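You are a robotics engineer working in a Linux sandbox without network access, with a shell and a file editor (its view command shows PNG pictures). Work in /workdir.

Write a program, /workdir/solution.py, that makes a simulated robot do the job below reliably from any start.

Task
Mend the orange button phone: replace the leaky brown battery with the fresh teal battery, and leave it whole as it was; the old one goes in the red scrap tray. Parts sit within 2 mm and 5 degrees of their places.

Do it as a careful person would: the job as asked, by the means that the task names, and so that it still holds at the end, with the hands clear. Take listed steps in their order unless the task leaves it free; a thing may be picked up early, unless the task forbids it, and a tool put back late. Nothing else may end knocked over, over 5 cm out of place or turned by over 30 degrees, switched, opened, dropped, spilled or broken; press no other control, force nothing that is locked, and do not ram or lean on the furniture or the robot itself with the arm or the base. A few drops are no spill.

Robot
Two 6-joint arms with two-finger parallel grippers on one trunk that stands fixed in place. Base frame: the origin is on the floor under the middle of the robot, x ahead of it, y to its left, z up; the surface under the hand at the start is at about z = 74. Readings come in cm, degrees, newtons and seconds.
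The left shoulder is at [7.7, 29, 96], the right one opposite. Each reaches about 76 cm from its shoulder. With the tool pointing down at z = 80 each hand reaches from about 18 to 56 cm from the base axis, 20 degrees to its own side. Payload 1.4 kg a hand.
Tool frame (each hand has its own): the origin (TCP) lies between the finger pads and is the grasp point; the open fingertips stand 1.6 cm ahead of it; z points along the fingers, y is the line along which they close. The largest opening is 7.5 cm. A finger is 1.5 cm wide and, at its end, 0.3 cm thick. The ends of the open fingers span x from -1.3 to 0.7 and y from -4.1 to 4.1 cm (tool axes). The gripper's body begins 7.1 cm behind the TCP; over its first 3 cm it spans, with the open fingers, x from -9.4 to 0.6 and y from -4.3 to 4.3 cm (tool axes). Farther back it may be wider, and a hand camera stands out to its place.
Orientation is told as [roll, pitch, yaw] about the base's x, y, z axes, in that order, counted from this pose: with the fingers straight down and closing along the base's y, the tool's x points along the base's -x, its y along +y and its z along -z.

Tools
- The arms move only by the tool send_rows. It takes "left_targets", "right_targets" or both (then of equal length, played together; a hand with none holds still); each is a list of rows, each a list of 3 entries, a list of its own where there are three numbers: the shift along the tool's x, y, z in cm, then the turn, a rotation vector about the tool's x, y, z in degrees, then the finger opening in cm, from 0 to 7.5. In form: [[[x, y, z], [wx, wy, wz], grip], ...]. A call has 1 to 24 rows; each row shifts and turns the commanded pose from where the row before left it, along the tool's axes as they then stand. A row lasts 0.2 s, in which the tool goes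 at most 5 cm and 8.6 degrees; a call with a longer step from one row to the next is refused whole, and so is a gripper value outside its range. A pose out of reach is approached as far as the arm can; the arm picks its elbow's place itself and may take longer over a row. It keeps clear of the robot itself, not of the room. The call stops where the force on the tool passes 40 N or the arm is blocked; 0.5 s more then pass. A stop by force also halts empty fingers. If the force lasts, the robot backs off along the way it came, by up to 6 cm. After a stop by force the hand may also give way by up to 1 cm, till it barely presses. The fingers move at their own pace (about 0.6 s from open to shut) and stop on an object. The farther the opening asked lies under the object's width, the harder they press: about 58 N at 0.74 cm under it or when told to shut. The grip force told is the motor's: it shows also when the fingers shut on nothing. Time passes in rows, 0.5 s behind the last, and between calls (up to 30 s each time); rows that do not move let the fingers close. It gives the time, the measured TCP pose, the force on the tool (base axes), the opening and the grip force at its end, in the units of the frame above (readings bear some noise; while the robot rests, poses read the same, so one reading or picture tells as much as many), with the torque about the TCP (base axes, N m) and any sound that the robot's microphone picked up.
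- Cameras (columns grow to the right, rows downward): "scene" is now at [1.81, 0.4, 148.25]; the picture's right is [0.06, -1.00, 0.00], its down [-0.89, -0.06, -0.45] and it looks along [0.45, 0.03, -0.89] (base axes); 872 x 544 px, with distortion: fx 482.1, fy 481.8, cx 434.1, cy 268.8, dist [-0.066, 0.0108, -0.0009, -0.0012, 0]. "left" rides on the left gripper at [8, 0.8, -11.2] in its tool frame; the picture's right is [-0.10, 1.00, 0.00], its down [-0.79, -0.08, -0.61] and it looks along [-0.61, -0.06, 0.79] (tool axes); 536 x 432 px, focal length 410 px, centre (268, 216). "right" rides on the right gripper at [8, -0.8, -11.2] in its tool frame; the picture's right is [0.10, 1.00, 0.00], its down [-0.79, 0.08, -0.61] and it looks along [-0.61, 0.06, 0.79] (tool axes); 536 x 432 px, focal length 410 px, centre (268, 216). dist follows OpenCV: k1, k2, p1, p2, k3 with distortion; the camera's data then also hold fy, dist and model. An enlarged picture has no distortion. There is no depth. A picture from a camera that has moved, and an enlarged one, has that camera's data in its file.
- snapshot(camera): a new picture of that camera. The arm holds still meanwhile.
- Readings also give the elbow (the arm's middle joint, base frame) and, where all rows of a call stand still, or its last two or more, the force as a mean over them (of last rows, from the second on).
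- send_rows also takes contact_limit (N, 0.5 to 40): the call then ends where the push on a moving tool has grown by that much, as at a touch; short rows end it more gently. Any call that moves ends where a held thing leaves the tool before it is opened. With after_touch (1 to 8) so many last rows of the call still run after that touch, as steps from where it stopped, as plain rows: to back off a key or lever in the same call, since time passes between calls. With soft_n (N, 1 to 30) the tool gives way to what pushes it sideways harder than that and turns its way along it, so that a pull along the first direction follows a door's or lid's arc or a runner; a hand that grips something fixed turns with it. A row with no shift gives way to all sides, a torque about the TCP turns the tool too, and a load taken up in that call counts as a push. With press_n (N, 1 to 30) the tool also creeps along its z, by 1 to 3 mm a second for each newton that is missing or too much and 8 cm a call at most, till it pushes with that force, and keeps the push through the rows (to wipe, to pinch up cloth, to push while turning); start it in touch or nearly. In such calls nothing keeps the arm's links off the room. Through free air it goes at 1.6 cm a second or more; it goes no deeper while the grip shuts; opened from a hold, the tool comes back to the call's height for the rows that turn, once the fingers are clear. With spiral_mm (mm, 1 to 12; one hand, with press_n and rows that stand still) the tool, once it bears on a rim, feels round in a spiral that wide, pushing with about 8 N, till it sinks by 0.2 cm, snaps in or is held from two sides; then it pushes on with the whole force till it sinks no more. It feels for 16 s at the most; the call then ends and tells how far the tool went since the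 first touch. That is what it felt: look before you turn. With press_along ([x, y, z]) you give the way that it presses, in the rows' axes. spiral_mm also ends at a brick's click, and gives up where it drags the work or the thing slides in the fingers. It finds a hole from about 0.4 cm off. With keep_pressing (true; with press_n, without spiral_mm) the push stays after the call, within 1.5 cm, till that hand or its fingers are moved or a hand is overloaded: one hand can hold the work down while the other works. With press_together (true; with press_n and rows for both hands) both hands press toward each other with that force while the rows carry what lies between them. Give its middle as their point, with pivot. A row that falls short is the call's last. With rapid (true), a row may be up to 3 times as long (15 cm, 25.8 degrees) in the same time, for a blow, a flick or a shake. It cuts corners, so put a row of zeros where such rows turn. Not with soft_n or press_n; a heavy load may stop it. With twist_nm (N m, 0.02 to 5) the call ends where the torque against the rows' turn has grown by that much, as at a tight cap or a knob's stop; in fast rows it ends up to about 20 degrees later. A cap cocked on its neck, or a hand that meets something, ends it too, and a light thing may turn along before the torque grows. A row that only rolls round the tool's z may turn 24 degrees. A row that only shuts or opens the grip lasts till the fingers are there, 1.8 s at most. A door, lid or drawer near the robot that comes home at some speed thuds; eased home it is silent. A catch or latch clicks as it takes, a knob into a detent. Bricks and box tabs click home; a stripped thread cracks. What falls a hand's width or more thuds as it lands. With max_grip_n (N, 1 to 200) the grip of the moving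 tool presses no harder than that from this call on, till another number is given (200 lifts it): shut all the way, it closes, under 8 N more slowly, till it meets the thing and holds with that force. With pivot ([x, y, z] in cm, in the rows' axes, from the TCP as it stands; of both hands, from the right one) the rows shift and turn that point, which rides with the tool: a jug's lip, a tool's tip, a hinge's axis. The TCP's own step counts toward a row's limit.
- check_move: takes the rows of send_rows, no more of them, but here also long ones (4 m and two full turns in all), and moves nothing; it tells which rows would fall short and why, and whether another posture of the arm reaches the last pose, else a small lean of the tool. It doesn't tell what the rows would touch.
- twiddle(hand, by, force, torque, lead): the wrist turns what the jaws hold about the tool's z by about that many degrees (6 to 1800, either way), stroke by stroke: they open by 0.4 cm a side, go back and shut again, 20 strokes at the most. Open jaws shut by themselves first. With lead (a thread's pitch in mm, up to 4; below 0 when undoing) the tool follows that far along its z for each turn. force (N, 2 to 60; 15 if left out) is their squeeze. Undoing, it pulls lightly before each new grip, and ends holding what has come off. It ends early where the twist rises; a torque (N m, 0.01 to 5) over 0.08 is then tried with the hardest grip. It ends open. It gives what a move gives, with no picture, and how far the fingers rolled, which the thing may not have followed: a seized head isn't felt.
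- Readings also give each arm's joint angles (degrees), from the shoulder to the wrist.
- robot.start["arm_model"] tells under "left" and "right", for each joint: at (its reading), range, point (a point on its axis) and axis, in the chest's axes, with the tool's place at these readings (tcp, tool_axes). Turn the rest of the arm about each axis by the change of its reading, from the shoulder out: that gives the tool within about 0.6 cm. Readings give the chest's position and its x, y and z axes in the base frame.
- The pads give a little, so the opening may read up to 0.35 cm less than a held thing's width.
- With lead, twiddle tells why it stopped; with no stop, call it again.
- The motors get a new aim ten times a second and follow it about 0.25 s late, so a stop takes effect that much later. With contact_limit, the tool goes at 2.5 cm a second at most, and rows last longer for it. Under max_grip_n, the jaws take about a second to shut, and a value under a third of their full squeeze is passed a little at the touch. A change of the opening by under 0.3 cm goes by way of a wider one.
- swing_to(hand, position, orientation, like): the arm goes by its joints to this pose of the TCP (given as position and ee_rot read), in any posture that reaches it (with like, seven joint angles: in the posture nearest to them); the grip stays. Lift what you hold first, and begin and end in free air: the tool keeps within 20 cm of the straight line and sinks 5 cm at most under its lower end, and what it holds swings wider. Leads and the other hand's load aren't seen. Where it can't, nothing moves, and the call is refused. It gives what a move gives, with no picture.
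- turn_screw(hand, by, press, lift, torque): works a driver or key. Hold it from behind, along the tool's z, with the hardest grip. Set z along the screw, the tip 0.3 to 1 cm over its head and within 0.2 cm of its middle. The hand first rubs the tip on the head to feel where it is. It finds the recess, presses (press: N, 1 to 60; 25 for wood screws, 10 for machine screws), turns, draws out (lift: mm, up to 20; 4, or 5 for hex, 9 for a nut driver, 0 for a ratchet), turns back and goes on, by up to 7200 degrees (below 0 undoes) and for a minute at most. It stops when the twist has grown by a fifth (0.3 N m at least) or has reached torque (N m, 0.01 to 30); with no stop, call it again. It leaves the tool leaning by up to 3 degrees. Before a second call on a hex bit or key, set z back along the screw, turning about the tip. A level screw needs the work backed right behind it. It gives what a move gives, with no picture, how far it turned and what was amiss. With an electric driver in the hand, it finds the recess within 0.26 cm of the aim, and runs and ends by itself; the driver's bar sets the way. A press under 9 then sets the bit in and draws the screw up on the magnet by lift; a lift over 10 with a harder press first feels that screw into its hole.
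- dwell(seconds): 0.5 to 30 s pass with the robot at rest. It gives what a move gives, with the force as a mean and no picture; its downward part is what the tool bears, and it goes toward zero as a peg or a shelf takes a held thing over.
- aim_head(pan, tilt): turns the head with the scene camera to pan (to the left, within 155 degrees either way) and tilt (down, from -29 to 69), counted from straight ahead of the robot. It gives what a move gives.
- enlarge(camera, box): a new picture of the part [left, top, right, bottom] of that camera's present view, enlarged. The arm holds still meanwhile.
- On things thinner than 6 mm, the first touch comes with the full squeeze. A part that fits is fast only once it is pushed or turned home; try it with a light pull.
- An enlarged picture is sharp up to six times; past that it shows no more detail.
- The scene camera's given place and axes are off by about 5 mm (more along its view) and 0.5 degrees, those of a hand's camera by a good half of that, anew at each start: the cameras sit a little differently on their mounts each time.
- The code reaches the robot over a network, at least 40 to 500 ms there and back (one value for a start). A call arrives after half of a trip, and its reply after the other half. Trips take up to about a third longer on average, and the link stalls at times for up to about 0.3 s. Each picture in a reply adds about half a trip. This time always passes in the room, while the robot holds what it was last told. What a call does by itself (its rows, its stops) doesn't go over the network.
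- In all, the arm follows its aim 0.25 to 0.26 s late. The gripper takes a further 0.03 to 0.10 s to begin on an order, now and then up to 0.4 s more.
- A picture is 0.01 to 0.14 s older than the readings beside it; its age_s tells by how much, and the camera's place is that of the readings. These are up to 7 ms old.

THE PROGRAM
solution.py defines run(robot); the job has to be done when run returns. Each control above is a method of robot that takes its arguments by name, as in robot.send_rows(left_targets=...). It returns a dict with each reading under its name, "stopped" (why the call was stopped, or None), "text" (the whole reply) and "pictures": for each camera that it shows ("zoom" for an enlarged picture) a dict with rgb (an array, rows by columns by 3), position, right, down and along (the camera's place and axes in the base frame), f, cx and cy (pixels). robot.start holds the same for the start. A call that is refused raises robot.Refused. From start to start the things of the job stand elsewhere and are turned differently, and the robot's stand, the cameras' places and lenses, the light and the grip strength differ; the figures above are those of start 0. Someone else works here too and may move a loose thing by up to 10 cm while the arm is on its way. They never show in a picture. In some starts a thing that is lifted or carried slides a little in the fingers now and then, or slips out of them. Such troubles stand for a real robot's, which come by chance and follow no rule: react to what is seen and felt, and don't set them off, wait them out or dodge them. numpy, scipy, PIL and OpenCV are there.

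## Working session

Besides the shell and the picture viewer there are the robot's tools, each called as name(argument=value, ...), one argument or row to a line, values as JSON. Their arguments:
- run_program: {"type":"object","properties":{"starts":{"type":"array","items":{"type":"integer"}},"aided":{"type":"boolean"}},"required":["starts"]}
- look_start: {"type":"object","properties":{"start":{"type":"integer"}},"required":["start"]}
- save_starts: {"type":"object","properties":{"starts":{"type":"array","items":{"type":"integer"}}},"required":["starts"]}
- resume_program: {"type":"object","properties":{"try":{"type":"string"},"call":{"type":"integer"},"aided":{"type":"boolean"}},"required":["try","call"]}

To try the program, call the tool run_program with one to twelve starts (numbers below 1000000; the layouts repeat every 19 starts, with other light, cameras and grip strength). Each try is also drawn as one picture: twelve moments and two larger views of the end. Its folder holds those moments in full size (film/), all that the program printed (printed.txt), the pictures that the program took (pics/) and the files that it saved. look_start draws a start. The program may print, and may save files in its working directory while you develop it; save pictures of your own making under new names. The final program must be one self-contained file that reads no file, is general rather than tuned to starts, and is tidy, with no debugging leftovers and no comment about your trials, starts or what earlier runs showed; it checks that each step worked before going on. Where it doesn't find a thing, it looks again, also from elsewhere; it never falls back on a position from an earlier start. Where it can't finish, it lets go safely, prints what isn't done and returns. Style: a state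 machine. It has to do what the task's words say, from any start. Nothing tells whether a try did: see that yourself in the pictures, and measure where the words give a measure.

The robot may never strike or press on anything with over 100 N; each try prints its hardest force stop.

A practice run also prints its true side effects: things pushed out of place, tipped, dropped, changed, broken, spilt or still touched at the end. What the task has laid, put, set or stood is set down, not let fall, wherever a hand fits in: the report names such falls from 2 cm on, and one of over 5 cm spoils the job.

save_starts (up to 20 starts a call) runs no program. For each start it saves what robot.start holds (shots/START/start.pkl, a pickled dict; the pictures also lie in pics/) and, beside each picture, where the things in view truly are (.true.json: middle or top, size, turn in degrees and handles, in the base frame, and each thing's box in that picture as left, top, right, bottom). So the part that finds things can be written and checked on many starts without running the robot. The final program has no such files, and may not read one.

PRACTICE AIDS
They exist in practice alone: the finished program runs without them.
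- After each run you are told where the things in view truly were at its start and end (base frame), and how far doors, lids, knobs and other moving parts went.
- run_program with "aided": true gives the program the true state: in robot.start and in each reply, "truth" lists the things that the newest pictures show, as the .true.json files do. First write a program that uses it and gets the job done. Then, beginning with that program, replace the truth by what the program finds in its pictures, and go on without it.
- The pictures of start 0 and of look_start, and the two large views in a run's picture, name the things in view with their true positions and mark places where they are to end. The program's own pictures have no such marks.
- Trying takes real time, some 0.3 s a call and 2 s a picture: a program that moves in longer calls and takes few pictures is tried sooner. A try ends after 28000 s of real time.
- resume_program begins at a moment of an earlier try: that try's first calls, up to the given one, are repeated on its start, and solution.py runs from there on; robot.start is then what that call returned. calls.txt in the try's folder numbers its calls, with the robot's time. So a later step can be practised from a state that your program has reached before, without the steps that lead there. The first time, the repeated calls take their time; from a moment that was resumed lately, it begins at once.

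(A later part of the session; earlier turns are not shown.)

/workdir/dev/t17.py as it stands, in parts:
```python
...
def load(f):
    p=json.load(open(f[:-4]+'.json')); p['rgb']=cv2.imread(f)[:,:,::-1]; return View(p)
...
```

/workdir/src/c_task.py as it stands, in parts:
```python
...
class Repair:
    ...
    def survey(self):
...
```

```bash
cd /workdir; cat src/a_vision.py
```

```text
"""Mend the orange phone: cover off, old battery into the scrap tray, fresh battery in, cover on.

Units are cm, degrees and N; poses are 4 x 4 matrices. A thing's frame lies in the middle of its top face, with x
toward the phone's head and z up. The head camera finds things roughly. Each hand then measures them with its own
camera and moves relative to what it sees, so the errors of the arm's readings cancel.
"""
from collections import Counter, namedtuple
from enum import Enum
from itertools import product

import cv2
import numpy as np
from numpy.linalg import inv, norm
from scipy.ndimage import gaussian_filter1d
from scipy.spatial.transform import Rotation

TABLE = 74.0


class Trouble(Exception):
    """A step did not work out."""


# ---------------------------------------------------------------- poses

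def frame(axes=np.eye(3), origin=(0, 0, 0)):
    pose = np.eye(4)
    pose[:3, :3], pose[:3, 3] = axes, origin
    return pose


def shift(x=0.0, y=0.0, z=0.0):
    return frame(origin=(x, y, z))


def turn(x=0.0, y=0.0, z=0.0):
    return frame(Rotation.from_rotvec([x, y, z], degrees=True).as_matrix())


def to_six(pose):
    """The pose as a shift and a rotation vector."""
    return np.r_[pose[:3, 3], Rotation.from_matrix(pose[:3, :3]).as_rotvec(degrees=True)]


def from_six(six):
    return shift(*six[:3]) @ turn(*six[3:])


def place(pose, points):
    return np.asarray(points) @ pose[:3, :3].T + pose[:3, 3]


def heading(pose):
    return np.degrees(np.arctan2(pose[1, 0], pose[0, 0]))


def offset(pose, goal):
    """How far a pose is shifted and turned from its goal, in the axes that both are given in."""
    return np.r_[pose[:3, 3] - goal[:3, 3], to_six(pose @ inv(goal))[3:]]


def displaced(pose, by):
    """The pose with this offset added."""
    return frame(turn(*by[3:])[:3, :3] @ pose[:3, :3], pose[:3, 3] + by[:3])


def apart(one, other):
    """The level distance between two poses."""
    return norm(one[:2, 3] - other[:2, 3])


# ---------------------------------------------------------------- pictures

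class View:
    """A picture with its camera's pose and a mask of what the robot itself hides."""

    def __init__(self, picture, pose=None):
        axes = np.array([picture["right"], picture["down"], picture["along"]]).T
        self.pose = frame(Rotation.from_matrix(axes).as_matrix(), picture["position"]) if pose is None else pose
        self.rgb = picture["rgb"].astype(np.float32)
        self.focal = picture["f"]
        self.centre = np.array([picture["cx"], picture["cy"]]) - 0.5
        self.radial = picture["dist"][:2] if "dist" in picture else (0, 0)
        self.hidden = np.zeros(self.rgb.shape[:2], np.uint8)

    def project(self, points):
        local = place(inv(self.pose), points)
        ray = local[..., :2] / np.maximum(local[..., 2:], 0.5)
        r2 = np.minimum((ray ** 2).sum(-1, keepdims=True), 2)
        return self.centre + self.focal * ray * (1 + self.radial[0] * r2 + self.radial[1] * r2 ** 2)

    def sample(self, pixels):
        return cv2.remap(self.rgb, pixels.astype(np.float32), None, cv2.INTER_LINEAR, borderMode=cv2.BORDER_REPLICATE)

    def shows(self, pixels):
        height, width = self.hidden.shape
        column, row = np.moveaxis(np.round(pixels).astype(int), -1, 0)
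        inside = (column >= 4) & (row >= 4) & (column < width - 4) & (row < height - 4)
        return inside & (self.hidden[row.clip(0, height - 1), column.clip(0, width - 1)] == 0)

    def hide(self, points):
        """Mask the convex hull of these points."""
        hull = cv2.convexHull(np.round(self.project(points)).astype(np.int32))
        cv2.fillConvexPoly(self.hidden, hull, 1)
        cv2.polylines(self.hidden, [hull], True, 1, 5)

    def hide_balls(self, balls):
        """Mask balls given as rows of x, y, z and radius."""
        depths = place(inv(self.pose), balls[:, :3])[:, 2]
        for pixel, depth, radius in zip(self.project(balls[:, :3]), depths, balls[:, 3]):
            if depth > radius:
                cv2.circle(self.hidden, np.round(pixel).astype(int).tolist(), int(self.focal * radius / depth), 1, -1)

    def from_above(self, plane, half_x, half_y, cell):
        """A grid on this plane: its points, the colour masks there and where it is in sight."""
        x, y = np.meshgrid(np.arange(-half_x, half_x, cell), np.arange(-half_y, half_y, cell), indexing="ij")
        points = place(plane, np.stack([x, y, 0 * x], -1))
        pixels = self.project(points)
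        return points, colours(self.sample(pixels)), self.shows(pixels)

    def share(self, colour, plane, half_x, half_y):
        """The share of this colour in the visible part of a rectangle."""
        _, masks, seen = self.from_above(plane, half_x, half_y, 0.1)
        return masks[colour][seen].sum() / max(seen.sum(), 30)


def colours(rgb):
    level = np.log(rgb + 12)
    warm, yellow, bright = level[..., 0] - level[..., 1], level[..., 1] - level[..., 2], rgb.max(-1)
    orange = (warm > 0.3 + 0.25 * yellow) & (yellow > 0.3)
    return {
        "orange": orange,
        "red": (warm > 0.5) & (yellow < 0.28),
        "teal": (warm < -0.22) & (yellow > -0.1),
        "brown": ~orange & (warm > 0.15) & (yellow > 0.32) & (bright < 160),
        "dark": (abs(warm) < 0.3) & (abs(yellow) < 0.2) & (bright < 90),
        "table": (abs(warm - 0.11) < 0.2) & (abs(yellow - 0.2) < 0.2) & (bright > 60),
    }


# ---------------------------------------------------------------- edge models

# What sets the left side of an edge off from its right side. LINE is a thin dark line.
WARM, DARK, BRIGHT, TEAL, LINE = range(5)


def contrast(rgb, kind):
    red, green, blue = np.moveaxis(np.log(rgb + 12), -1, 0)
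    if kind == WARM:
        return red - blue
    if kind == TEAL:
        return 2 * (green - blue) + 0.7 * (green - red)
    return (2 if kind == BRIGHT else -2) * np.log(rgb.sum(-1) + 36)


def line(start, end, kind, step=0.15, trim=0.1):
    """Edge samples, one a row: point, direction, kind."""
    start, length = np.array(start, float), norm(np.subtract(end, start))
    along = (end - start) / length
    spots = np.linspace(trim, length - trim, max(2, int(length / step)))[:, None]
    return np.c_[start + spots * along, np.tile([*along, kind], (len(spots), 1))]


def arc(x, y, z, radius, first, last, kind, step=0.12):
    count = int(np.radians(last - first) * radius / step)
    angle = np.radians(first + (last - first) * (np.arange(count) + 0.5) / count)
    cos, sin, one = np.cos(angle), np.sin(angle), np.ones(count)
    return np.c_[x + radius * cos, y + radius * sin, z * one, -sin, cos, 0 * one, kind * one]


def label(x0, x1, y0, y1, z, kind):
    corners = [(x0, y0, z), (x1, y0, z), (x1, y1, z), (x0, y1, z)]
    return np.vstack([line(corners[i - 1], corners[i], kind, 0.1, 0.06) for i in range(4)])


def outline(x0, x1, half, r0, r1, kind, z=0.0):
    """A rectangle whose corners at x0 and x1 are rounded by r0 and r1."""
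    edges = [line((x0 + r0, -half, z), (x1 - r1, -half, z), kind), line((x1, r1 - half, z), (x1, half - r1, z), kind),
             line((x1 - r1, half, z), (x0 + r0, half, z), kind), line((x0, half - r0, z), (x0, r0 - half, z), kind)]
    corners = ((x1 - r1, r1 - half, r1, -90), (x1 - r1, half - r1, r1, 0),
               (x0 + r0, half - r0, r0, 90), (x0 + r0, r0 - half, r0, 180))
    return np.vstack(edges + [arc(x, y, z, r, first, first + 90, kind, 0.08) for x, y, r, first in corners if r])


def facing(edges, eye):
    """How squarely the wall under each edge faces the eye."""
    sight = eye - edges[:, :3]
    return (edges[:, 4] * sight[:, 0] - edges[:, 3] * sight[:, 1]) / norm(sight, axis=1)


def silhouette(edges, eye, depth):
    """The outline of a slab with this top: walls that face the eye show their lower edge."""
    edges = edges.copy()
    edges[facing(edges, eye) > 0, 2] -= depth
    return edges


LENS = arc(4.32, 0, 0, 0.65, 0, 360, DARK)
SEAM = line((2.0, -2.3, 0), (2.0, 2.3, 0), LINE)


def closed_phone_edges(eye):
    return np.vstack([silhouette(outline(-5.6, 5.6, 2.4, 0.7, 0.7, WARM), eye, 0.77), SEAM, LENS])


def open_phone_edges(eye):
    head = outline(2.03, 5.6, 2.4, 0, 0.7, WARM)
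    head = head[(head[:, 4] > -0.999) | (facing(head, eye) < 0)]
    upper, lower = (outline(-5.58, 5.6, 2.3, 0.7, 0.7, DARK, z) for z in (-0.72, -1.42))
    body = np.vstack([upper[facing(upper, eye) < -0.03], lower[facing(lower, eye) > 0.2]])
    return np.vstack([silhouette(head, eye, 0.77), LENS, label(1.4, 1.8, -1.5, -0.3, -0.17, WARM), body[body[:, 0] < 1]])


def cover_edges(eye):
    return silhouette(outline(-3.8, 3.8, 2.4, 0.7, 0, WARM), eye, 0.77)


def battery_edges(eye, wrapper, barcode):
    """Walls that face the eye are left out: their lower edge is lost in shadow or in the bay."""
    edges = outline(-2.65, 2.27, 1.7, 0, 0, wrapper)
    edges = edges[np.where(edges[:, 4] > 0.999, edges[:, 1] > -0.2, facing(edges, eye) < 0.03)]
    return np.vstack([edges, label(2.28, 2.65, -1.51, -0.3, 0, WARM), label(-2.185, -1.444, -1.377, 0.33, 0, barcode)])


def finger_edges(opening):
    corners = np.array([[0.5, 0, 1.5], [0.5, 0.281, 1.61], [0.53, 0.748, -1.18], [0.57, 2.337, -5.1],
                        [-0.77, -0.024, 1.4], [-3.865, 0.128, -2.1]]) + [0, opening / 2, 0]
    stretches = ((1, 0, 0.05, 0.08), (2, 1, 0.13, 0.25), (3, 2, 0.2, 0.3), (4, 5, 0.3, 0.3))
    mirrored = corners * [1, -1, 1]
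    return np.vstack([line(corners[a], corners[b], DARK, step, trim) for a, b, step, trim in stretches]
                     + [line(mirrored[b], mirrored[a], DARK, step, trim) for a, b, step, trim in stretches])


# top: usual height over the table; patches: stretches of the top face as (colour, from x, to x).
Thing = namedtuple("Thing", "name size top patches edges")
CLOSED = Thing("closed phone", (11.2, 4.8, 1.5), 2.1, (("orange", -5.6, 5.6),), closed_phone_edges)
OPEN = Thing("open phone", (11.2, 4.8, 1.5), 2.1, (("orange", 2.0, 5.6), ("dark", -5.6, -4.2)), open_phone_edges)
COVER = Thing("cover", (7.6, 4.8, 0.77), 1.0, (("orange", -3.8, 3.8),), cover_edges)
OLD = Thing("old battery", (5.3, 3.4, 0.55), 1.0, (("brown", -2.6, 2.6),), lambda eye: battery_edges(eye, WARM, BRIGHT))
FRESH = Thing("fresh battery", (5.3, 3.4, 0.55), 1.5, (("teal", -2.6, 2.6),), lambda eye: battery_edges(eye, TEAL, WARM))
TRAY = Thing("scrap tray", (15.0, 12.0, 3.0), 1.5, (("red", -7.5, 7.5),), None)

# Where the parts belong, in the phone's frame.
BAY = shift(-1.44, 0, -0.23)
BACK = shift(-1.8, 0, 0)


def corners_of(thing, pose):
    length, width, height = thing.size
    return place(pose, list(product((-length / 2, length / 2), (-width / 2, width / 2), (0, -height))))


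# ---------------------------------------------------------------- finding things

Sighting = namedtuple("Sighting", "pose quality")
NEAR, MID, WIDE = (6, 3, 2), (14, 10, 6, 3, 2), (30, 20, 12, 6, 3, 2)
UNSURE, TRACKED = (2, 2, 1, 4, 4, 6), (0.5, 0.5, 0.2, 0.8, 0.8, 2)
HELD, SLIPPED = (0.2, 0.1, 0.15, 0.7, 1.5, 0.7), (1, 0.1, 0.5, 1.5, 10, 1.5)
FAIR, GOOD, SURE = 0.7, 0.8, 0.93


def trace(view, edges, pose, reach):
    """Seek each edge sample across its edge, within reach pixels.

    Gives the pixels found, the normals, which samples are in sight and which of them have met an edge.
    """
    pixels = view.project(place(pose, edges[:, :3]))
    along = view.project(place(pose, edges[:, :3] + 0.01 * edges[:, 3:6])) - pixels
    along /= norm(along, axis=1, keepdims=True) + 1e-12
    normals = np.c_[-along[:, 1], along[:, 0]]
    offsets = np.arange(-reach - 3, reach + 3.01, 0.5)
    grid = pixels[:, None] + offsets[None, :, None] * normals[:, None]
    profile = sum(view.sample(grid + side * along[:, None]) for side in (-1.5, 0, 1.5)) / 3
    value = np.zeros(profile.shape[:2])
    for kind in np.unique(edges[:, 6]):
        value[edges[:, 6] == kind] = contrast(profile[edges[:, 6] == kind], kind)
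    is_line = edges[:, 6] == LINE
    ridge, step = value[:, 6:-6] - np.maximum(value[:, 1:-11], value[:, 11:-1]), value[:, 3:-9] - value[:, 9:-3]
    response = gaussian_filter1d(np.where(is_line[:, None], ridge, step), 1, axis=1) * view.shows(grid[:, 6:-6])
    best = np.argmax(response * (1 - 0.4 * (offsets[6:-6] / reach) ** 2), 1)
    index = np.arange(len(edges))

    window = profile[index[:, None], best[:, None] + np.arange(13)]
    ramp = np.einsum("nkc,nc->nk", window, window[:, :2].mean(1) - window[:, -2:].mean(1))
    slope = np.clip(ramp[:, :-1] - ramp[:, 1:], 0, None) ** 2 + 1e-9
    light = window.sum(2)
    dip = np.clip(np.minimum(light[:, :2].mean(1), light[:, -2:].mean(1))[:, None] - light, 0, None) ** 2 + 1e-9
    fine = np.where(is_line, dip @ (np.arange(13) - 6) / dip.sum(1), slope @ (np.arange(12) - 5.5) / slope.sum(1))
    seen = view.shows(pixels)
    found = pixels + (offsets[6 + best] + 0.5 * fine)[:, None] * normals
    return found, normals, seen, seen & (response[index, best] > 0.15)


def fit(view, model, guess, reaches, doubt):
    """Fit an edge model to the view. doubt is how far the guess may be off along and about its own axes."""
    pose = guess
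    for reach in reaches:
        stiffness = (reach / np.array(doubt, float)) ** 2
        edges = model(place(inv(pose), view.pose[:3, 3]))
        found, normals, seen, met = trace(view, edges, pose, reach)

        def misses(trial):
            return ((view.project(place(trial, edges[:, :3])) - found) * normals).sum(1)

        for round_ in range(4):
            miss = misses(pose)
            slopes = np.stack([(misses(pose @ nudge) - miss) / 1e-3 for nudge in NUDGES], 1)
            weights = met / (1 + (miss / max(0.5, 0.5 * reach * 0.6 ** round_)) ** 2)
            normal = slopes.T @ (weights[:, None] * slopes) + np.diag(stiffness)
            pull = slopes.T @ (weights * miss) + stiffness * to_six(inv(guess) @ pose)
            pose = pose @ from_six(-np.linalg.solve(normal, pull))
    return Sighting(pose, (met & (abs(misses(pose)) < 1)).sum() / max(seen.sum(), 60))


NUDGES = [from_six(1e-3 * axis) for axis in np.eye(6)]


def best_of(sightings):
    """The best sighting; a convincing one ends the search."""
    best = Sighting(None, 0.0)
    for sighting in sightings:
        best = max(best, sighting, key=lambda each: each.quality)
        if best.quality > SURE:
            break
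    return best


def follow(view, thing, last, doubt):
    """Fit the thing near its last pose, seeking farther only if needed."""
    return best_of(fit(view, thing.edges, last, reaches, doubt) for reaches in (MID, NEAR, WIDE))


def spot(view, thing, centre, half_x, half_y, cell=0.25):
    """Match the thing's colour patches in a top view. Gives up to three level poses, the likeliest first."""
    points, masks, seen = view.from_above(shift(*centre), half_x, half_y, cell)
    votes = {colour: np.where(seen, 2.0 * masks[colour] - 1, 0).astype(np.float32) for colour, _, _ in thing.patches}
    radius = int((norm(thing.size[:2]) / 2 + 1.5) / cell)
    x, y = np.mgrid[-radius:radius + 1, -radius:radius + 1] * cell
    angles = np.arange(-90, 90 if len(thing.patches) == 1 else 270, 5)
    scores = np.zeros((len(angles), *seen.shape), np.float32)
    for score, angle in zip(scores, np.radians(angles)):
        along, across = x * np.cos(angle) + y * np.sin(angle), y * np.cos(angle) - x * np.sin(angle)
        for colour, x0, x1 in thing.patches:
            outside = np.maximum(np.maximum(x0 - along, along - x1), abs(across) - thing.size[1] / 2)
            inner, ring = outside < 0, (outside > 0.1) & (outside < 1.1)
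            kernel = (inner / inner.sum() - ring / ring.sum()) / (2 * len(thing.patches))
            score += cv2.filter2D(votes[colour], -1, kernel.astype(np.float32), borderType=cv2.BORDER_CONSTANT)
    sightings = []
    for _ in range(3):
        k, i, j = np.unravel_index(scores.argmax(), scores.shape)
        if scores[k, i, j] < 0.45:
            break
        sightings.append(Sighting(shift(*points[i, j]) @ turn(z=angles[k]), float(scores[k, i, j])))
        scores[:, norm(points - points[i, j], axis=2) < thing.size[1]] = 0
    return sightings


def recognise(view, thing, rough):
    """Fit the thing's edges around a rough pose, either way round."""
    tries = list(product((0, -0.4, 0.4, -0.8, 0.8), (MID, WIDE)))
    ways = [best_of(fit(view, thing.edges, rough @ turn(z=way) @ shift(x), reaches, UNSURE) for x, reaches in tries)
            for way in (0, 180)]
    return max(ways, key=lambda each: each.quality)
```

```bash
cd /workdir; cat src/b_robot.py
```

```text
# ---------------------------------------------------------------- the robot

DOWN = frame(np.diag([-1.0, 1.0, -1.0]))
HOVER = 5.0
BENCH_MIDDLE, BENCH_HALF = 44, (26, 42)

# Tool axes. Balls are x, y, z, radius; a finger's y counts outward from its pad.
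FINGER_BALLS = np.array([[0, 0.2, 1.1, 0.55], [-0.4, 0.3, 0, 0.9], [-0.5, 0.7, -1.8, 1.1], [-2.2, 0.5, -1.6, 0.9],
                         [-0.7, 1.1, -3.8, 1.3], [-3.8, 0.9, -3.4, 1.1], [-0.8, 1.2, -6, 1.5], [-3.4, 1.2, -6, 1.5],
                         [-5.8, 1.2, -5.6, 1.5], [-7.6, 1.2, -6.8, 1.5]])
BODY_BALLS = np.array([[x, y, -8.6, 2.0] for x in (-1, -4.4, -7.8) for y in (-2.9, 0, 2.9)]
                      + [[-4.4, 0, z, 3.5] for z in (-11, -14, -17)]
                      + [[2, 0, -11, 1.3], [5, 0, -12.5, 1.5], [8.7, 0, -12, 2.2]])
FINGER_HULLS = np.array([[[0.55, 0, 1.7], [0.55, 0.35, 1.7], [-0.6, -0.05, 1.7], [0.55, 0.85, -1.1], [0.55, 0, -1.1], [-3.1, 0, -1.1]],
                         [[0.55, 0.85, -1.1], [0.55, 0, -1.1], [-3.1, 0, -1.1], [0.6, 2.5, -5.2], [0.6, 2.5, -7], [-8, 0, -6.5]]])
BODY_HULL = np.array(list(product((-9.4, 0.5), (-6, 6), (-6.15, -8))))
# The plate that the arms stand on: its front edge, and its lower and upper face.
STAND_FRONT, STAND_LOW, STAND_HIGH = 15.2, 79.0, 85.3
# How far each joint's command must lead before the joint overcomes its friction, in degrees.
SLACK = np.array([0.11, 0.29, 0.12, 0.1, 0.14, 0.13])


def astride(depth, pitch=0.0):
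    """The tool's pose in a part's frame, with the fingertips this deep beside it and the wrist pitched back."""
    return shift(z=-depth) @ turn(y=-pitch) @ DOWN @ shift(-0.1 - min(pitch / 30, 0.45), 0, -1.6)


def gap(balls, others):
    return (norm(balls[:, None, :3] - others[None, :, :3], axis=2) - balls[:, None, 3] - others[None, :, 3]).min()


class Arm:
    """The arm's kinematics and bulk."""

    def __init__(self, model, chest):
        self.moving = [i for i, axis in enumerate(model["axis"]) if np.any(axis)]
        self.start, self.limits, axes, points = (np.array(model[key])[self.moving] for key in ("at", "range", "axis", "point"))
        self.axes = axes @ chest[:3, :3].T / norm(axes, axis=1, keepdims=True)
        self.points = place(chest, points)
        self.tool = chest @ frame(Rotation.from_matrix(np.transpose(model["tool_axes"])).as_matrix(), model["tcp"])
        self.neighbour = None  # the other arm's balls when it is parked

    def forward(self, joints):
        """The tool's pose, the joints' places, and the tool's shift and turn for a degree of each joint."""
        link, points, axes = np.eye(4), [], []
        turns = Rotation.from_rotvec(self.axes * (joints - self.start)[:, None], degrees=True).as_matrix()
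        for rotation, point, axis in zip(turns, self.points, self.axes):
            link = link @ frame(rotation, point - rotation @ point)
            points.append(place(link, point))
            axes.append(link[:3, :3] @ axis)
        pose = link @ self.tool
        return pose, np.array(points), np.c_[np.radians(np.cross(axes, pose[:3, 3] - points)), axes].T

    def solve(self, goal):
        """Joint angles for this pose, clear of their limits and of a stretched elbow, or None."""
        joints, (low, high) = self.start, self.limits.T
        for _ in range(25):
            pose, _, slopes = self.forward(joints)
            error = offset(goal, pose)
            if abs(error).max() < 0.01:
                return joints if min(*(joints - low), *(high - joints)) > 6 and joints[2] > 32 else None
            step = np.linalg.solve(slopes.T @ slopes + 1e-4 * np.eye(6), slopes.T @ error)
            joints = np.clip(joints + step * min(1, 25 / abs(step).max()), low, high)
        return None

    def balls(self, joints, opening):
        """Balls that enclose the hand and the forearm."""
        pose, points, _ = self.forward(joints)
        finger = FINGER_BALLS + [0, opening / 2, 0, 0]
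        hand = np.vstack([finger, finger * [1, -1, 1, 1], BODY_BALLS])
        hand[:, :3] = place(pose, hand[:, :3])
        elbow, wrist, base = points[2], points[3], place(pose, [-4.4, 0, -16.6])
        motor = base + 6 * (points[4] - base) / norm(points[4] - base)
        forearm = [[*(wrist + share * (elbow - wrist)), 4.2] for share in np.linspace(0.2, 1, 5)]
        return np.vstack([hand, [*motor, 3.9], [*(motor + wrist) / 2, 4], [*wrist, 4.8], forearm])

    def bulk_at(self, goal, opening):
        """The balls at this pose, or None where it is out of reach or too near the robot's stand."""
        joints = self.solve(goal)
        if joints is None:
            return None
        balls = self.balls(joints, opening)
        x, _, z, radius = balls.T
        to_stand = np.hypot(np.maximum(x - STAND_FRONT, 0), z - z.clip(STAND_LOW, STAND_HIGH)) - radius
        return balls if to_stand.min() > 0.7 else None

    def reaches(self, goal):
        """Whether the tool gets to this pose and above it, clear of the other arm when that is parked."""
        bulks = (self.bulk_at(shift(z=height) @ goal, 5) for height in (0, HOVER))
        return all(balls is not None and gap(balls, self.neighbour) > 2 for balls in bulks)


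class Link:
    """Calls the robot and keeps its newest readings."""

    def __init__(self, robot):
        self.robot, self.readings = robot, robot.start

    def act(self, control, **arguments):
        try:
            self.readings = getattr(self.robot, control)(**arguments)
        except self.robot.Refused as refusal:
            raise Trouble(f"the robot refused a move: {refusal}") from refusal
        return self.readings

    def picture(self, camera, box=None):
        if box is None:
            return self.robot.snapshot(camera=camera)["pictures"][camera]
        return self.robot.enlarge(camera=camera, box=[float(edge) for edge in box])["pictures"]["zoom"]


class Hand:
    """One arm with its gripper and camera. part is what it holds, and hold that part's pose in the tool's frame."""

    def __init__(self, link, name):
        self.link, self.name, self.side = link, name, 1 if name == "left" else -1
        start = link.readings
        self.arm = Arm(start["arm_model"][name], frame(np.transpose(start["chest axes"]), start["chest position"]))
        self.rest = shift(24, 34 * self.side, TABLE + 23) @ turn(z=20 * self.side) @ DOWN
        self.asked_opening, self.part, self.hold, self.mount, self.other = 7.5, None, np.eye(4), None, None
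        self.slack, self.sounds = np.zeros(6), ""

    def pair_with(self, other):
        self.other, self.arm.neighbour = other, other.arm.bulk_at(other.rest, 7.5)

    @property
    def pose(self):
        readings = self.link.readings
        axes = Rotation.from_euler("xyz", readings[f"{self.name}_ee_rot"], degrees=True).as_matrix()
        return frame(axes, readings[f"{self.name}_position"]) @ DOWN

    @property
    def opening(self):
        return self.link.readings[f"{self.name}_width"]

    @property
    def joints(self):
        return np.array(self.link.readings[f"{self.name}_joint angles"])[self.arm.moving]

    @property
    def balls(self):
        return self.arm.balls(self.joints, self.opening)

    # Moving

    def send(self, steps, **options):
        """Play steps of (shift, turn). Tells whether they were cut short by the touch that was asked for."""
        rows = [[list(map(float, step[:3])), list(map(float, step[3:])), self.asked_opening] for step in steps]
        reply = self.link.act("send_rows", **{f"{self.name}_targets": rows}, **options)
        self.sounds += " ".join(text for text in reply["text"].splitlines() if text.startswith("heard"))
        if self.part and self.opening < self.part.size[1] - 0.8:
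            lost, self.part = self.part, None
            raise Trouble(f"the {lost.name} left the fingers")
        if reply["stopped"] and "contact_limit" not in options:
            raise Trouble(f"the {self.name} arm was stopped: {reply['stopped']}")
        return bool(reply["stopped"])

    def move(self, goal, pace=2.5, rests=0, **options):
        """One straight move from the read pose to the goal, plus the slack of the joints that turn back."""
        slopes = self.arm.forward(self.joints)[2]
        turns = np.linalg.lstsq(slopes, offset(goal, self.pose), rcond=None)[0]
        before, self.slack = self.slack, np.where(abs(turns) > 0.03, np.sign(turns) * SLACK, self.slack)
        way = to_six(inv(self.pose) @ displaced(goal, slopes @ (self.slack - before)))
        count = int(max(norm(way[:3]) / pace, norm(way[3:]) / 7)) + 1
        steps = [np.r_[turn(*way[3:] * i / count)[:3, :3].T @ way[:3], way[3:]] / count for i in range(count)]
        steps += [np.zeros(6)] * rests
        return any(self.send(steps[i:i + 24], **options) for i in range(0, len(steps), 24))

    def nudge(self, goal):
        """A slow, fine move. Small errors are corrected only in part, which keeps the arm from hunting."""
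        error = offset(goal, self.pose)
        self.move(displaced(self.pose, error * np.where(abs(error) < 0.25, 0.7, 1)), 0.7, rests=2)

    def go(self, goal, pace=2.5, within=1.0):
        """Move till the soft arm has arrived."""
        for _ in range(4):
            self.move(goal, pace)
            error = to_six(inv(self.pose) @ goal)
            if norm(error[:3]) < within and norm(error[3:]) < 4:
                return
        raise Trouble(f"the {self.name} arm did not get to its goal")

    def rise(self, height, pace=1.0):
        self.go(shift(z=height) @ self.pose, pace, within=0.7)

    def jaws(self, opening, rows=2, **options):
        self.asked_opening = float(opening)
        self.send(np.zeros((rows, 6)), **options)

    def press(self, force, down, **options):
        """Push along this direction of the base frame."""
        self.send(np.zeros((12, 6)), press_n=force, press_along=(self.pose[:3, :3].T @ down).tolist(), **options)

    def park(self):
        if norm(self.pose[:3, 3] - self.rest[:3, 3]) > 3:
            if self.pose[2, 3] < TABLE + 7:
                self.rise(TABLE + 8.5 - self.pose[2, 3])
            self.go(self.rest, 3.5, within=2)

    # Seeing

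    def calibrate(self):
        """Find where the camera sits on the gripper from its own open fingers."""
        for opening in (7.5, 5.0, 6.0):
            self.jaws(opening)
            view = View(self.link.picture(self.name))
            view.pose = inv(self.pose) @ view.pose
            fingers = fit(view, lambda eye: finger_edges(self.opening), np.eye(4), WIDE, [0.3] * 6)
            if fingers.quality > GOOD:
                self.mount = inv(fingers.pose) @ view.pose
                return
        raise Trouble(f"the {self.name} camera does not show its fingers clearly")

    def look(self):
        """A view with the robot and the held part masked. It also notes how the part now sits in the fingers."""
        pose = self.pose
        view = View(self.link.picture(self.name), pose @ self.mount)
        view.hide(place(pose, BODY_HULL))
        for hull, side in product(FINGER_HULLS, (1, -1)):
            view.hide(place(pose, (hull + [0, self.opening / 2, 0]) * [1, side, 1]))
        view.hide_balls(self.other.balls)
        if self.part:
            held = follow(view, self.part, pose @ self.hold, HELD)
            if held.quality < FAIR:
                slips = (pose @ turn(y=angle) @ self.hold @ shift(x)
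                         for angle, x in product((0, 12, -12, 25, -25, 45, -45), (0, 0.6, -0.6)))
                held = best_of(fit(view, self.part.edges, slip, WIDE, SLIPPED) for slip in slips)
            if held.quality < FAIR:
                raise Trouble(f"the {self.part.name} is not seen properly in the fingers")
            self.hold = inv(pose) @ held.pose
            view.hide(corners_of(self.part, pose @ self.hold))
        return view

    def seek(self, thing, guess, view=None):
        """Find a thing around where it was last seen."""
        view = view or self.look()
        near = follow(view, thing, guess, UNSURE)
        found = best_of([near] + [recognise(view, thing, rough.pose) for rough in spot(view, thing, guess[:3, 3], 14, 14)])
        if found.quality < GOOD:
            raise Trouble(f"the {self.name} hand does not see the {thing.name}")
        return found.pose

    def track(self, thing, last):
        view = self.look()
        found = follow(view, thing, last, TRACKED)
        return found.pose if found.quality > FAIR else self.seek(thing, last, view)

    # Moving by sight

    def hover(self, thing, guess, spot_on_it):
        """Go over a thing, also if it has been moved meanwhile. Gives its pose as this hand sees it."""
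        for _ in range(3):
            goal = shift(z=HOVER) @ guess @ spot_on_it
            if self.arm.solve(goal) is None and apart(goal, self.pose) > 3:
                break
            self.go(goal, within=1.5)
            seen = self.seek(thing, guess)
            if apart(seen, guess) < 3:
                return seen
            guess = seen
        raise Trouble(f"the {thing.name} is no longer where the {self.name} hand can work on it")

    def align(self, thing, pose, spot_on_it, tolerance):
        """Bring the tool to a pose in the thing's frame, within a tolerance along each of that frame's axes."""
        for _ in range(10):
            self.nudge(pose @ spot_on_it)
            pose = self.track(thing, pose)
            error = offset(inv(pose) @ self.pose, spot_on_it)
            if np.all(abs(error[:3]) < tolerance) and norm(error[3:]) < 2:
                return pose
        if np.all(abs(error[:3]) < 2 * np.array(tolerance)):
            return pose
        raise Trouble(f"the {self.name} hand does not settle at the {thing.name}")

    def straddle(self, thing, guess, grip, width):
        """Bring the open fingers down on both sides of a part."""
        self.asked_opening = width + 2.5
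        pose = self.hover(thing, guess, grip)
        self.asked_opening = width + 1.0
        pose = self.align(thing, pose, shift(z=1.1) @ grip, (0.35, 0.2, 0.3))
        return self.align(thing, pose, grip, (0.3, 0.25, 0.1))

    def clasp(self, part, pose, force):
        self.jaws(0, 6, max_grip_n=force)
        if abs(self.opening - part.size[1]) > 0.4:
            raise Trouble(f"the fingers closed to {self.opening:.1f} cm, not on the {part.name}")
        self.part, self.hold = part, inv(self.pose) @ pose
        self.look()

    def release(self):
        self.part = None
        self.jaws(min(self.opening + 0.8, 7.5), 3)

    def carry(self, goal, height):
        """Take the held part to above the goal, with its underside at this height."""
        for over, pace in ((self.pose @ self.hold, 0.6), (goal, 1.5)):
            lift = height - corners_of(self.part, over)[:, 2].min()
            self.go(shift(z=lift) @ over @ inv(self.hold), pace, within=0.5)
            self.look()

    def seat(self, phone, home, rim):
        """Lower the held part by sight into its home in the phone; at the height rim it can first touch."""
        stalled, last_height = 0, np.inf
        for _ in range(45):
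            phone = self.track(OPEN, phone)
            error = offset(inv(phone) @ self.pose @ self.hold, home)
            height = error[2]
            on_line = norm(error[:2]) < 0.14 + 0.3 * max(height - rim - 0.2, 0) and abs(error[3:]).max() < 1.5
            if on_line and height < 0.12 or stalled > 3 and height < 0.35:
                return phone
            stalled = stalled + 1 if on_line and height < rim and height > last_height - 0.05 else 0
            last_height = height
            target = min(height - 0.35, rim + 0.3) if on_line else rim + 0.3
            self.nudge(phone @ shift(z=target) @ home @ inv(self.hold))
        raise Trouble(f"the {self.part.name} does not go into its place")

    def set_down(self):
        """Lower the held part till it rests, let go and draw back."""
        self.move(shift(z=-0.8) @ self.pose, 0.4)
        for _ in range(4):
            before = self.pose[2, 3]
            self.move(shift(z=-4) @ self.pose, 0.4, contact_limit=5)
            if before - self.pose[2, 3] < 0.4:
                break
        pose = self.pose @ self.hold
        self.release()
        self.rise(HOVER)
        return pose


class Head:
    """The scene camera."""

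    def __init__(self, link, hands):
        self.link, self.hands = link, hands

    def aim(self, pan, tilt):
        self.link.act("aim_head", pan=pan, tilt=tilt)

    def look(self, box=None):
        view = View(self.link.picture("scene", box))
        for hand in self.hands:
            view.hide_balls(hand.balls)
        return view

    def find(self, thing, view):
        """The thing's level pose or None. Colour suggests places; the edges in a close view must bear them out."""
        for rough in spot(view, thing, (BENCH_MIDDLE, 0, TABLE + thing.top), *BENCH_HALF):
            if thing.edges is None:
                return rough.pose if rough.quality > 0.6 else None
            size = np.array(view.hidden.shape[::-1])
            corner = np.clip(view.project(rough.pose[:3, 3]) - size / 12, 0, size * 5 / 6)
            seen = recognise(self.look([*corner, *(corner + size / 6)]), thing, rough.pose)
            if seen.quality > FAIR and seen.pose[2, 2] > 0.9 and abs(seen.pose[2, 3] - rough.pose[2, 3]) < 3.5:
                return shift(*rough.pose[:3, 3]) @ turn(z=heading(seen.pose))
        return None

    def free_places(self, near):
        """Points of bare table with room for a part and the fingers, the nearest first."""
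        cell = 0.5
        points, masks, seen = self.look().from_above(shift(BENCH_MIDDLE, 0, TABLE), *BENCH_HALF, cell)
        taken = cv2.medianBlur(np.uint8(~(masks["table"] & seen)), 3)
        room = cv2.distanceTransform(np.pad(1 - taken, 1), cv2.DIST_L2, 5)[1:-1, 1:-1] * cell
        free = points[::3, ::3][room[::3, ::3] > 6.5]
        return free[np.argsort(norm(free[:, :2] - near[:2, 3], axis=1))]
```

```bash
cd /workdir; cat src/c_task.py; cat dev/dbg.py; cat dev/last.sh dev/mont.py dev/t17.py
```

```text
# ---------------------------------------------------------------- planning

# How deep the fingertips go beside each part, and how hard they squeeze it.
GRIP_DEPTH = {COVER: 0.45, OLD: 0.3, FRESH: 0.3}
SQUEEZE = {COVER: 25, OLD: 20, FRESH: 20}
# How high a carried part's underside passes above the phone's top, without and with the tray on its way.
OVER_PHONE, OVER_TRAY = 1.2, 2.0


def within(pose, thing, thing_pose, margin):
    """Whether the pose lies over the thing's footprint, grown by this margin."""
    return np.all(abs((inv(thing_pose) @ pose)[:2, 3]) < np.array(thing.size[:2]) / 2 + margin)


def fingertip_on_head(side, yaw, lean, azimuth):
    """The pose, in the phone's frame, of shut fingers that lean in from one side to hold the head down."""
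    leaning = turn(z=azimuth * side) @ turn(y=lean) @ turn(z=(yaw - azimuth) * side)
    return shift(3.0, 0.6 * side) @ leaning @ DOWN @ shift(z=-1.6)


def plan_opening(hands, phone, tray):
    """The hand that lifts the cover, its grip, and the other hand's pose on the head, with most room between them."""
    plans = []
    for lifter in hands:
        holder = lifter.other
        grips = [(pitch, shift(0.2) @ astride(0.65, pitch)) for pitch in (16, 22, 28, 35)]
        grips = [(pitch, grip, lifter.arm.bulk_at(phone @ BACK @ grip, 6)) for pitch, grip in grips
                 if lifter.arm.reaches(phone @ BACK @ grip)]
        for yaw, lean, azimuth in product((-60, -45, -30, -15), (42, 48, 55), (30, 45, 65, 85)) if grips else ():
            touch = fingertip_on_head(holder.side, yaw, lean, azimuth)
            holding = holder.arm.bulk_at(phone @ touch, 0)
            if holding is None or not 55 < azimuth - yaw < 125 or not holder.arm.reaches(phone @ touch):
                continue
            body = holding[holding[:, 3] > 1.2]
            floor = [TABLE + (4 if within(shift(*ball[:3]), TRAY, tray, ball[3] + 1) else 2) for ball in body]
            headroom = (body[:, 2] - body[:, 3] - floor).min()
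            for pitch, grip, lifting in grips:
                room = min(gap(lifting[lifting[:, 3] > 0.95], holding), 3) + 2 * min(headroom, 1)
                plans.append((room - 0.03 * (lean + abs(pitch - 28)), lifter, grip, touch))
    if not plans:
        raise Trouble("the two hands cannot both reach the phone")
    return max(plans, key=lambda plan: plan[0])[1:]


def plan_transfer(hands, part, pose, goals):
    """A hand, its grip and a goal such that it reaches the part both here and there, or None."""
    for pitch, hand in product((0, 12, 25), hands):
        grip = astride(GRIP_DEPTH[part], pitch)
        if hand.arm.reaches(pose @ grip):
            for goal in goals:
                if hand.arm.reaches(goal @ grip):
                    return hand, grip, goal
    return None


# ---------------------------------------------------------------- the job

State = Enum("State", "PREPARE SURVEY LIFT_COVER PUT_ASIDE TAKE_OLD SCRAP_OLD TAKE_FRESH SEAT_FRESH "
                      "TAKE_COVER SEAT_COVER PRESS_COVER INSPECT RECOVER GIVE_UP DONE")


class Repair:
    """The job as a state machine. Each state has a method of its name, which gives the next state."""

    def __init__(self, robot):
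        self.link = Link(robot)
        self.hands = right, left = Hand(self.link, "right"), Hand(self.link, "left")
        right.pair_with(left)
        left.pair_with(right)
        self.head = Head(self.link, self.hands)
        self.hand = right  # the one at work
        self.phone = self.tray = self.goal = None
        self.old_scrapped = self.fresh_seated = False

    def locate(self, *things):
        """The first of these things that is found, and its pose."""
        for hand in self.hands:
            hand.park()
        for pan, tilt in ((0, 62), (25, 58), (-25, 58)):
            self.head.aim(pan, tilt)
            view = self.head.look()
            for thing in things:
                pose = self.head.find(thing, view)
                if pose is not None:
                    return thing, pose
        raise Trouble(f"the {things[0].name} is nowhere to be seen")

    def goals_for(self, part):
        if part is OLD:
            return [shift(*self.tray[:2, 3], TABLE + 1) @ turn(z=yaw) for yaw in (0, -25, 25, -50, 50)]
        return [self.phone @ (BACK if part is COVER else BAY)]

    def choose_grip(self, part, pose):
        plan = plan_transfer(self.hands, part, pose, self.goals_for(part))
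        if plan is None:
            raise Trouble(f"no hand can take the {part.name} to its place")
        self.hand, grip, self.goal = plan
        return grip

    def pick(self, part, guess, grip):
        pose = self.hand.straddle(part, guess, grip, part.size[1])
        self.hand.clasp(part, pose, SQUEEZE[part])

    def carry(self, goal):
        start = self.hand.pose @ self.hand.hold
        way = [shift(*point) for point in np.linspace(start[:3, 3], goal[:3, 3], 20)]
        room = OVER_TRAY if any(within(point, TRAY, self.tray, 6) for point in way) else OVER_PHONE
        self.hand.carry(goal, self.phone[2, 3] + room)

    def prepare(self):
        for hand in self.hands:
            hand.park()
            hand.calibrate()
        return State.SURVEY

    def survey(self):
        _, self.tray = self.locate(TRAY)
        look, self.phone = self.locate(CLOSED, OPEN)
        if look is CLOSED:
            return State.INSPECT if self.fresh_seated else State.LIFT_COVER
        if not self.old_scrapped:
            return State.TAKE_OLD
        return State.TAKE_COVER if self.fresh_seated else State.TAKE_FRESH

    def lift_cover(self):
        lifter, grip, touch = plan_opening(self.hands, self.phone, self.tray)
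        self.hand, holder = lifter, lifter.other
        holder.asked_opening = 5.0
        standby = shift(2, 4 * holder.side) @ touch
        held = holder.hover(CLOSED, self.phone, standby)
        holder.jaws(0, 3, max_grip_n=20)
        self.phone = lifter.straddle(CLOSED, self.phone, BACK @ grip, COVER.size[1])
        lifter.clasp(COVER, self.phone @ BACK, 30)
        holder.go(held @ shift(0.5, 0, 1.5) @ touch, 1.0)
        held = holder.align(CLOSED, held, shift(z=0.5) @ touch, (0.3, 0.4, 0.4))
        holder.press(10, -held[:3, 2], keep_pressing=True)
        lifter.move(shift(z=2.8) @ lifter.pose, 0.3)
        lifter.go(self.phone @ shift(-0.5, 3.5 * lifter.side, 2.3) @ BACK @ inv(lifter.hold), 0.7)
        holder.move(shift(z=4.5) @ holder.pose, 0.7)
        holder.go(shift(z=HOVER) @ held @ standby, 1.0)
        holder.park()
        follow(lifter.look(), OPEN, self.phone, TRACKED)
        return State.PUT_ASIDE

    def put_aside(self):
        hand, part = self.hand, self.hand.part
        for point in self.head.free_places(self.phone):
            goal = shift(*point) @ shift(z=part.size[2]) @ turn(z=heading(self.phone))
            if point[0] < self.phone[0, 3] + 3 and hand.arm.reaches(goal @ inv(hand.hold)) \
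                    and plan_transfer(self.hands, part, goal, self.goals_for(part)):
                self.carry(goal)
                print("free", hand.look().share("table", goal @ shift(z=-part.size[2]), 4.5, 3.5))
                hand.set_down()
                return State.SURVEY
        raise Trouble(f"there is no free place for the {part.name}")

    def take_old(self):
        grip = self.choose_grip(OLD, self.phone @ BAY)
        self.hand.asked_opening = 5.0
        self.phone = self.hand.hover(OPEN, self.phone, BAY @ grip)
        self.pick(OLD, self.phone @ BAY, grip)
        return State.SCRAP_OLD

    def scrap_old(self):
        self.carry(self.goal)
        print("red", self.hand.look().share("red", self.goal @ shift(z=-0.6), 3.5, 3))
        self.hand.set_down()
        self.old_scrapped = True
        return State.SURVEY

    def take_fresh(self):
        _, fresh = self.locate(FRESH)
        grip = self.choose_grip(FRESH, fresh)
        self.hand.asked_opening = 5.0
        self.phone = self.hand.hover(OPEN, self.phone, BAY @ grip)
        self.pick(FRESH, fresh, grip)
        return State.SEAT_FRESH

    def seat_fresh(self):
        hand = self.hand
        self.carry(self.phone @ BAY)
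        phone = hand.seat(self.phone, BAY, 0.6)
        hand.release()
        hand.rise(3)
        phone = hand.track(OPEN, phone)
        print("seated", offset(inv(phone) @ hand.track(FRESH, phone @ BAY), BAY))
        self.fresh_seated = True
        return State.SURVEY

    def take_cover(self):
        _, cover = self.locate(COVER)
        grip = self.choose_grip(COVER, cover)
        self.hand.asked_opening = 6.0
        self.phone = self.hand.hover(OPEN, self.phone, BACK @ grip)
        self.phone = self.hand.align(OPEN, self.phone, shift(z=1.5) @ BACK @ grip, (1, 1, 1))
        self.hand.rise(HOVER - 1.5)
        self.pick(COVER, cover, grip)
        return State.SEAT_COVER

    def seat_cover(self):
        hand = self.hand
        self.carry(self.phone @ shift(-1) @ BACK)
        phone = hand.seat(self.phone, BACK, 0.8)
        for force in (8, 15):
            hand.press(force, -phone[:3, 2])
            phone = hand.track(OPEN, phone)
            print("pressed", offset(inv(phone) @ hand.pose @ hand.hold, BACK))
        hand.release()
        hand.rise(3)
        self.phone = hand.track(CLOSED, phone)
        return State.PRESS_COVER

    def press_cover(self):
        hand = self.hand
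        hand.jaws(0, 3, max_grip_n=20)
        phone = hand.align(CLOSED, self.phone, BACK @ astride(-0.4), (0.4, 0.4, 0.3))
        hand.press(25, -phone[:3, 2])
        hand.rise(HOVER)
        hand.jaws(7.5, 3)
        hand.track(CLOSED, phone)
        return State.SURVEY

    def inspect(self):
        return State.DONE

    def recover(self):
        return State.GIVE_UP

    def give_up(self):
        return State.DONE


def run(robot):
    repair, state = Repair(robot), State.PREPARE
    while state is not State.DONE:
        print(state.name)
        try:
            state = getattr(repair, state.name.lower())()
        except Trouble as trouble:
            print(f"  trouble: {trouble}")
            state = State.RECOVER


# ======== development logging ========
import sys as _sys, pickle as _pickle, time as _time
np.set_printoptions(precision=2, suppress=True, linewidth=200)
_LOG = []; _N = [0]; _TRUTH = {}
def _who(d=2):
    f = _sys._getframe(d); names = []
    while f and len(names) < 3:
        if not f.f_code.co_name.startswith(('<', '_')): names.append(f.f_code.co_name)
        f = f.f_back
    return '<'.join(names)
def _tr(r):
    for t in r.get('truth', []) or []:
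        if 'centre' in t and any(k in t['name'] for k in ('phone', 'battery', 'tray', 'pad')) and 'leaflet' not in t['name']:
            v = (t['centre'], t['yaw'] + 90, t['tilt'], t['foot_top_z'])
            if _TRUTH.get(t['name']) != v: print('        TRUE', t['name'], *v)
            _TRUTH[t['name']] = v
_act0 = Link.act
def _act(self, control, **a):
    r = _act0(self, control, **a)
    h = 'left' if 'left_targets' in a else 'right' if 'right_targets' in a else None
    if h:
        extra = [l for l in r['text'].split('\n') if not l.startswith(('left_', 'right_', 'chest', 'head', 'clock', 'left joints', 'right joints')) and l.strip()]
        rows = np.array([[*x[0], *x[1]] for x in a[h + '_targets']])
        print('      %s t%.0f %s n%d by' % (h[0].upper(), r['clock'], _who(3), len(rows)), rows.sum(0), '->', r[h + '_position'], r[h + '_ee_rot'], 'F', r[h + '_ft_force'], 'w', r[h + '_width'], (r['stopped'] or '')[:60], [e[:100] for e in extra if 'stopped in row' not in e] or '')
    _tr(r); return r
Link.act = _act
def _picture(self, camera, box=None):
    r = self.robot.snapshot(camera=camera) if box is None else self.robot.enlarge(camera=camera, box=[float(e) for e in box])
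    _N[0] += 1; _tr(r); p = r['pictures'][camera if box is None else 'zoom']; _LAST[:] = [p]
    return p
_LAST = []
Link.picture = _picture
_vinit = View.__init__
def _vi(self, picture, pose=None):
    _vinit(self, picture, pose); self.n = _N[0]; self.meta = {k: v for k, v in picture.items() if k != 'rgb'}
View.__init__ = _vi
def _note(kind, view, thing, guess, s, doubt=None):
    _LOG.append(dict(kind=kind, n=view.n, meta=view.meta, cam=view.pose, hidden=np.packbits(view.hidden), thing=thing.name, guess=guess, pose=s.pose, q=s.quality, doubt=doubt, truth=dict(_TRUTH)))
    print('    #%d %s %s q%.2f' % (view.n, kind, thing.name, s.quality), to_six(s.pose) if s.pose is not None else None, _who(3))
_follow0, _rec0, _off0, _spot0 = follow, recognise, offset, spot
def follow(view, thing, last, doubt):
    s = _follow0(view, thing, last, doubt); _note('follow', view, thing, last, s, doubt); return s
def recognise(view, thing, rough):
    s = _rec0(view, thing, rough); _note('recognise', view, thing, rough, s); return s
def spot(view, thing, *a, **k):
    s = _spot0(view, thing, *a, **k); print('    #%d spot %s' % (view.n, thing.name), [(round(x.quality, 2), to_six(x.pose)[[0, 1, 5]]) for x in s]); return s
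def offset(a, b):
    e = _off0(a, b)
    if _sys._getframe(1).f_code.co_name not in ('solve', 'move', 'nudge'): print('   ERR', e, _who())
    return e
_run0 = run
def run(robot):
    _tr(robot.start)
    try: _run0(robot)
    finally: _pickle.dump(_LOG, open('log.pkl', 'wb')); print('pictures', _N[0])
#!/bin/bash
# montage of the pictures of the newest run: cols width [filter]
d=$(ls -d /workdir/runs/* | tail -1); cd $d/pics
python3 /workdir/dev/mont.py /workdir/v/m.jpg $1 $2 $(ls *.png | grep -v '^000' | ${3:-cat})
import sys,cv2,numpy as np
out=sys.argv[1]; cols=int(sys.argv[2]); w=int(sys.argv[3]); fs=sys.argv[4:]
ims=[]
for f in fs:
    im=cv2.imread(f); s=w/im.shape[1]
    im=cv2.resize(im,None,fx=s,fy=s,interpolation=cv2.INTER_AREA if s<1 else cv2.INTER_CUBIC)
    cv2.putText(im,'/'.join(f.split('/')[-3:]).replace('/pics','').replace('.png',''),(4,14),0,0.45,(0,255,255),1)
    ims.append(im)
h=max(i.shape[0] for i in ims)
ims=[cv2.copyMakeBorder(i,0,h-i.shape[0],0,w-i.shape[1],0) for i in ims]
while len(ims)%cols: ims.append(ims[0]*0)
cv2.imwrite(out,np.vstack([np.hstack(ims[i:i+cols]) for i in range(0,len(ims),cols)]))
import json,sys,glob
exec(open('src/a_vision.py').read()+open('src/b_robot.py').read())
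def load(f):
    p=json.load(open(f[:-4]+'.json')); p['rgb']=cv2.imread(f)[:,:,::-1]; return View(p)
ims=[]
for f in sys.argv[1:]:
    v=load(f); pts,m,seen=v.from_above(shift(BENCH_MIDDLE,0,TABLE),*BENCH_HALF,.5)
    rgb=v.sample(v.project(pts)); taken=cv2.medianBlur(np.uint8(~(m['table']&seen)),3)
    room=cv2.distanceTransform(np.pad(1-taken,1),cv2.DIST_L2,5)[1:-1,1:-1]*.5
    a=rgb[::-1,::-1,::-1].astype('u1'); b=np.dstack([(1-taken)*120,(room>6.5)*255,(room>5.5)*255])[::-1,::-1].astype('u1')
    ims.append(cv2.resize(np.hstack([a,b]),None,fx=4,fy=4,interpolation=0))
cv2.imwrite('v/m.jpg',np.vstack(ims))
```

View /workdir/start0/pics/000_scene.png

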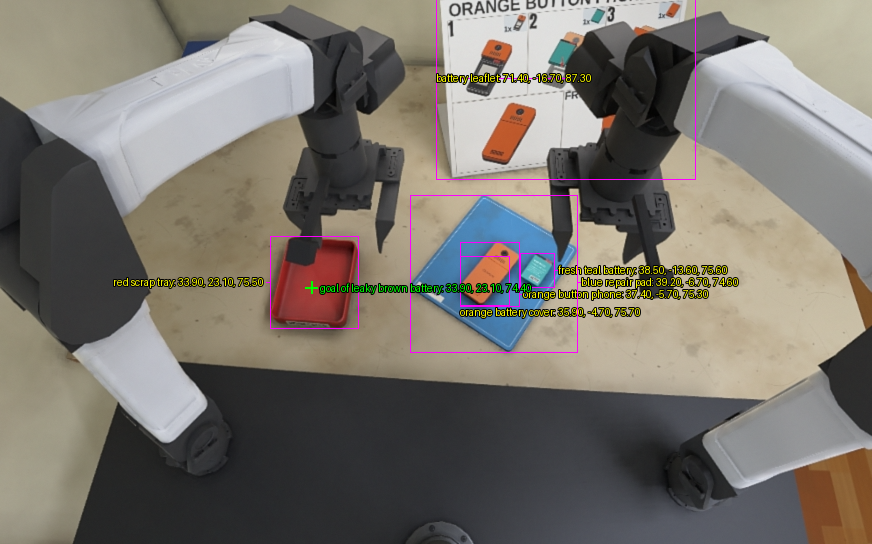

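```bash
cd /workdir; cat dev/e19.py; python3 - <<'E'
import pickle
d=pickle.load(open('runs/023_start19/survey.pkl','rb'))
print(d.keys())
for t in d['truth']: print({k:v for k,v in t.items() if k in('name','centre','size','yaw','foot_top_z')})
print(d['start'].keys())
E
```

```text
def run(robot):
    import pickle
    J=Repair(robot); J.prepare(); out={'start':{k:v for k,v in robot.start.items() if k!='pictures'}}
    for t in (TRAY,CLOSED,FRESH,OPEN,COVER,OLD):
        if t is TRAY: J.head.aim(0,62); v=J.head.look(); out['view']=(_LAST[0],v.hidden); out['truth']=dict(_TRUTH)
        out[t.name]=J.head.find(t,v)
    pickle.dump(out,open('survey.pkl','wb'))
dict_keys(['start', 'view', 'truth', 'scrap tray', 'closed phone', 'fresh battery', 'open phone', 'cover', 'old battery'])Traceback (most recent call last):
  File "<stdin>", line 4, in <module>
AttributeError: 'str' object has no attribute 'items'
```

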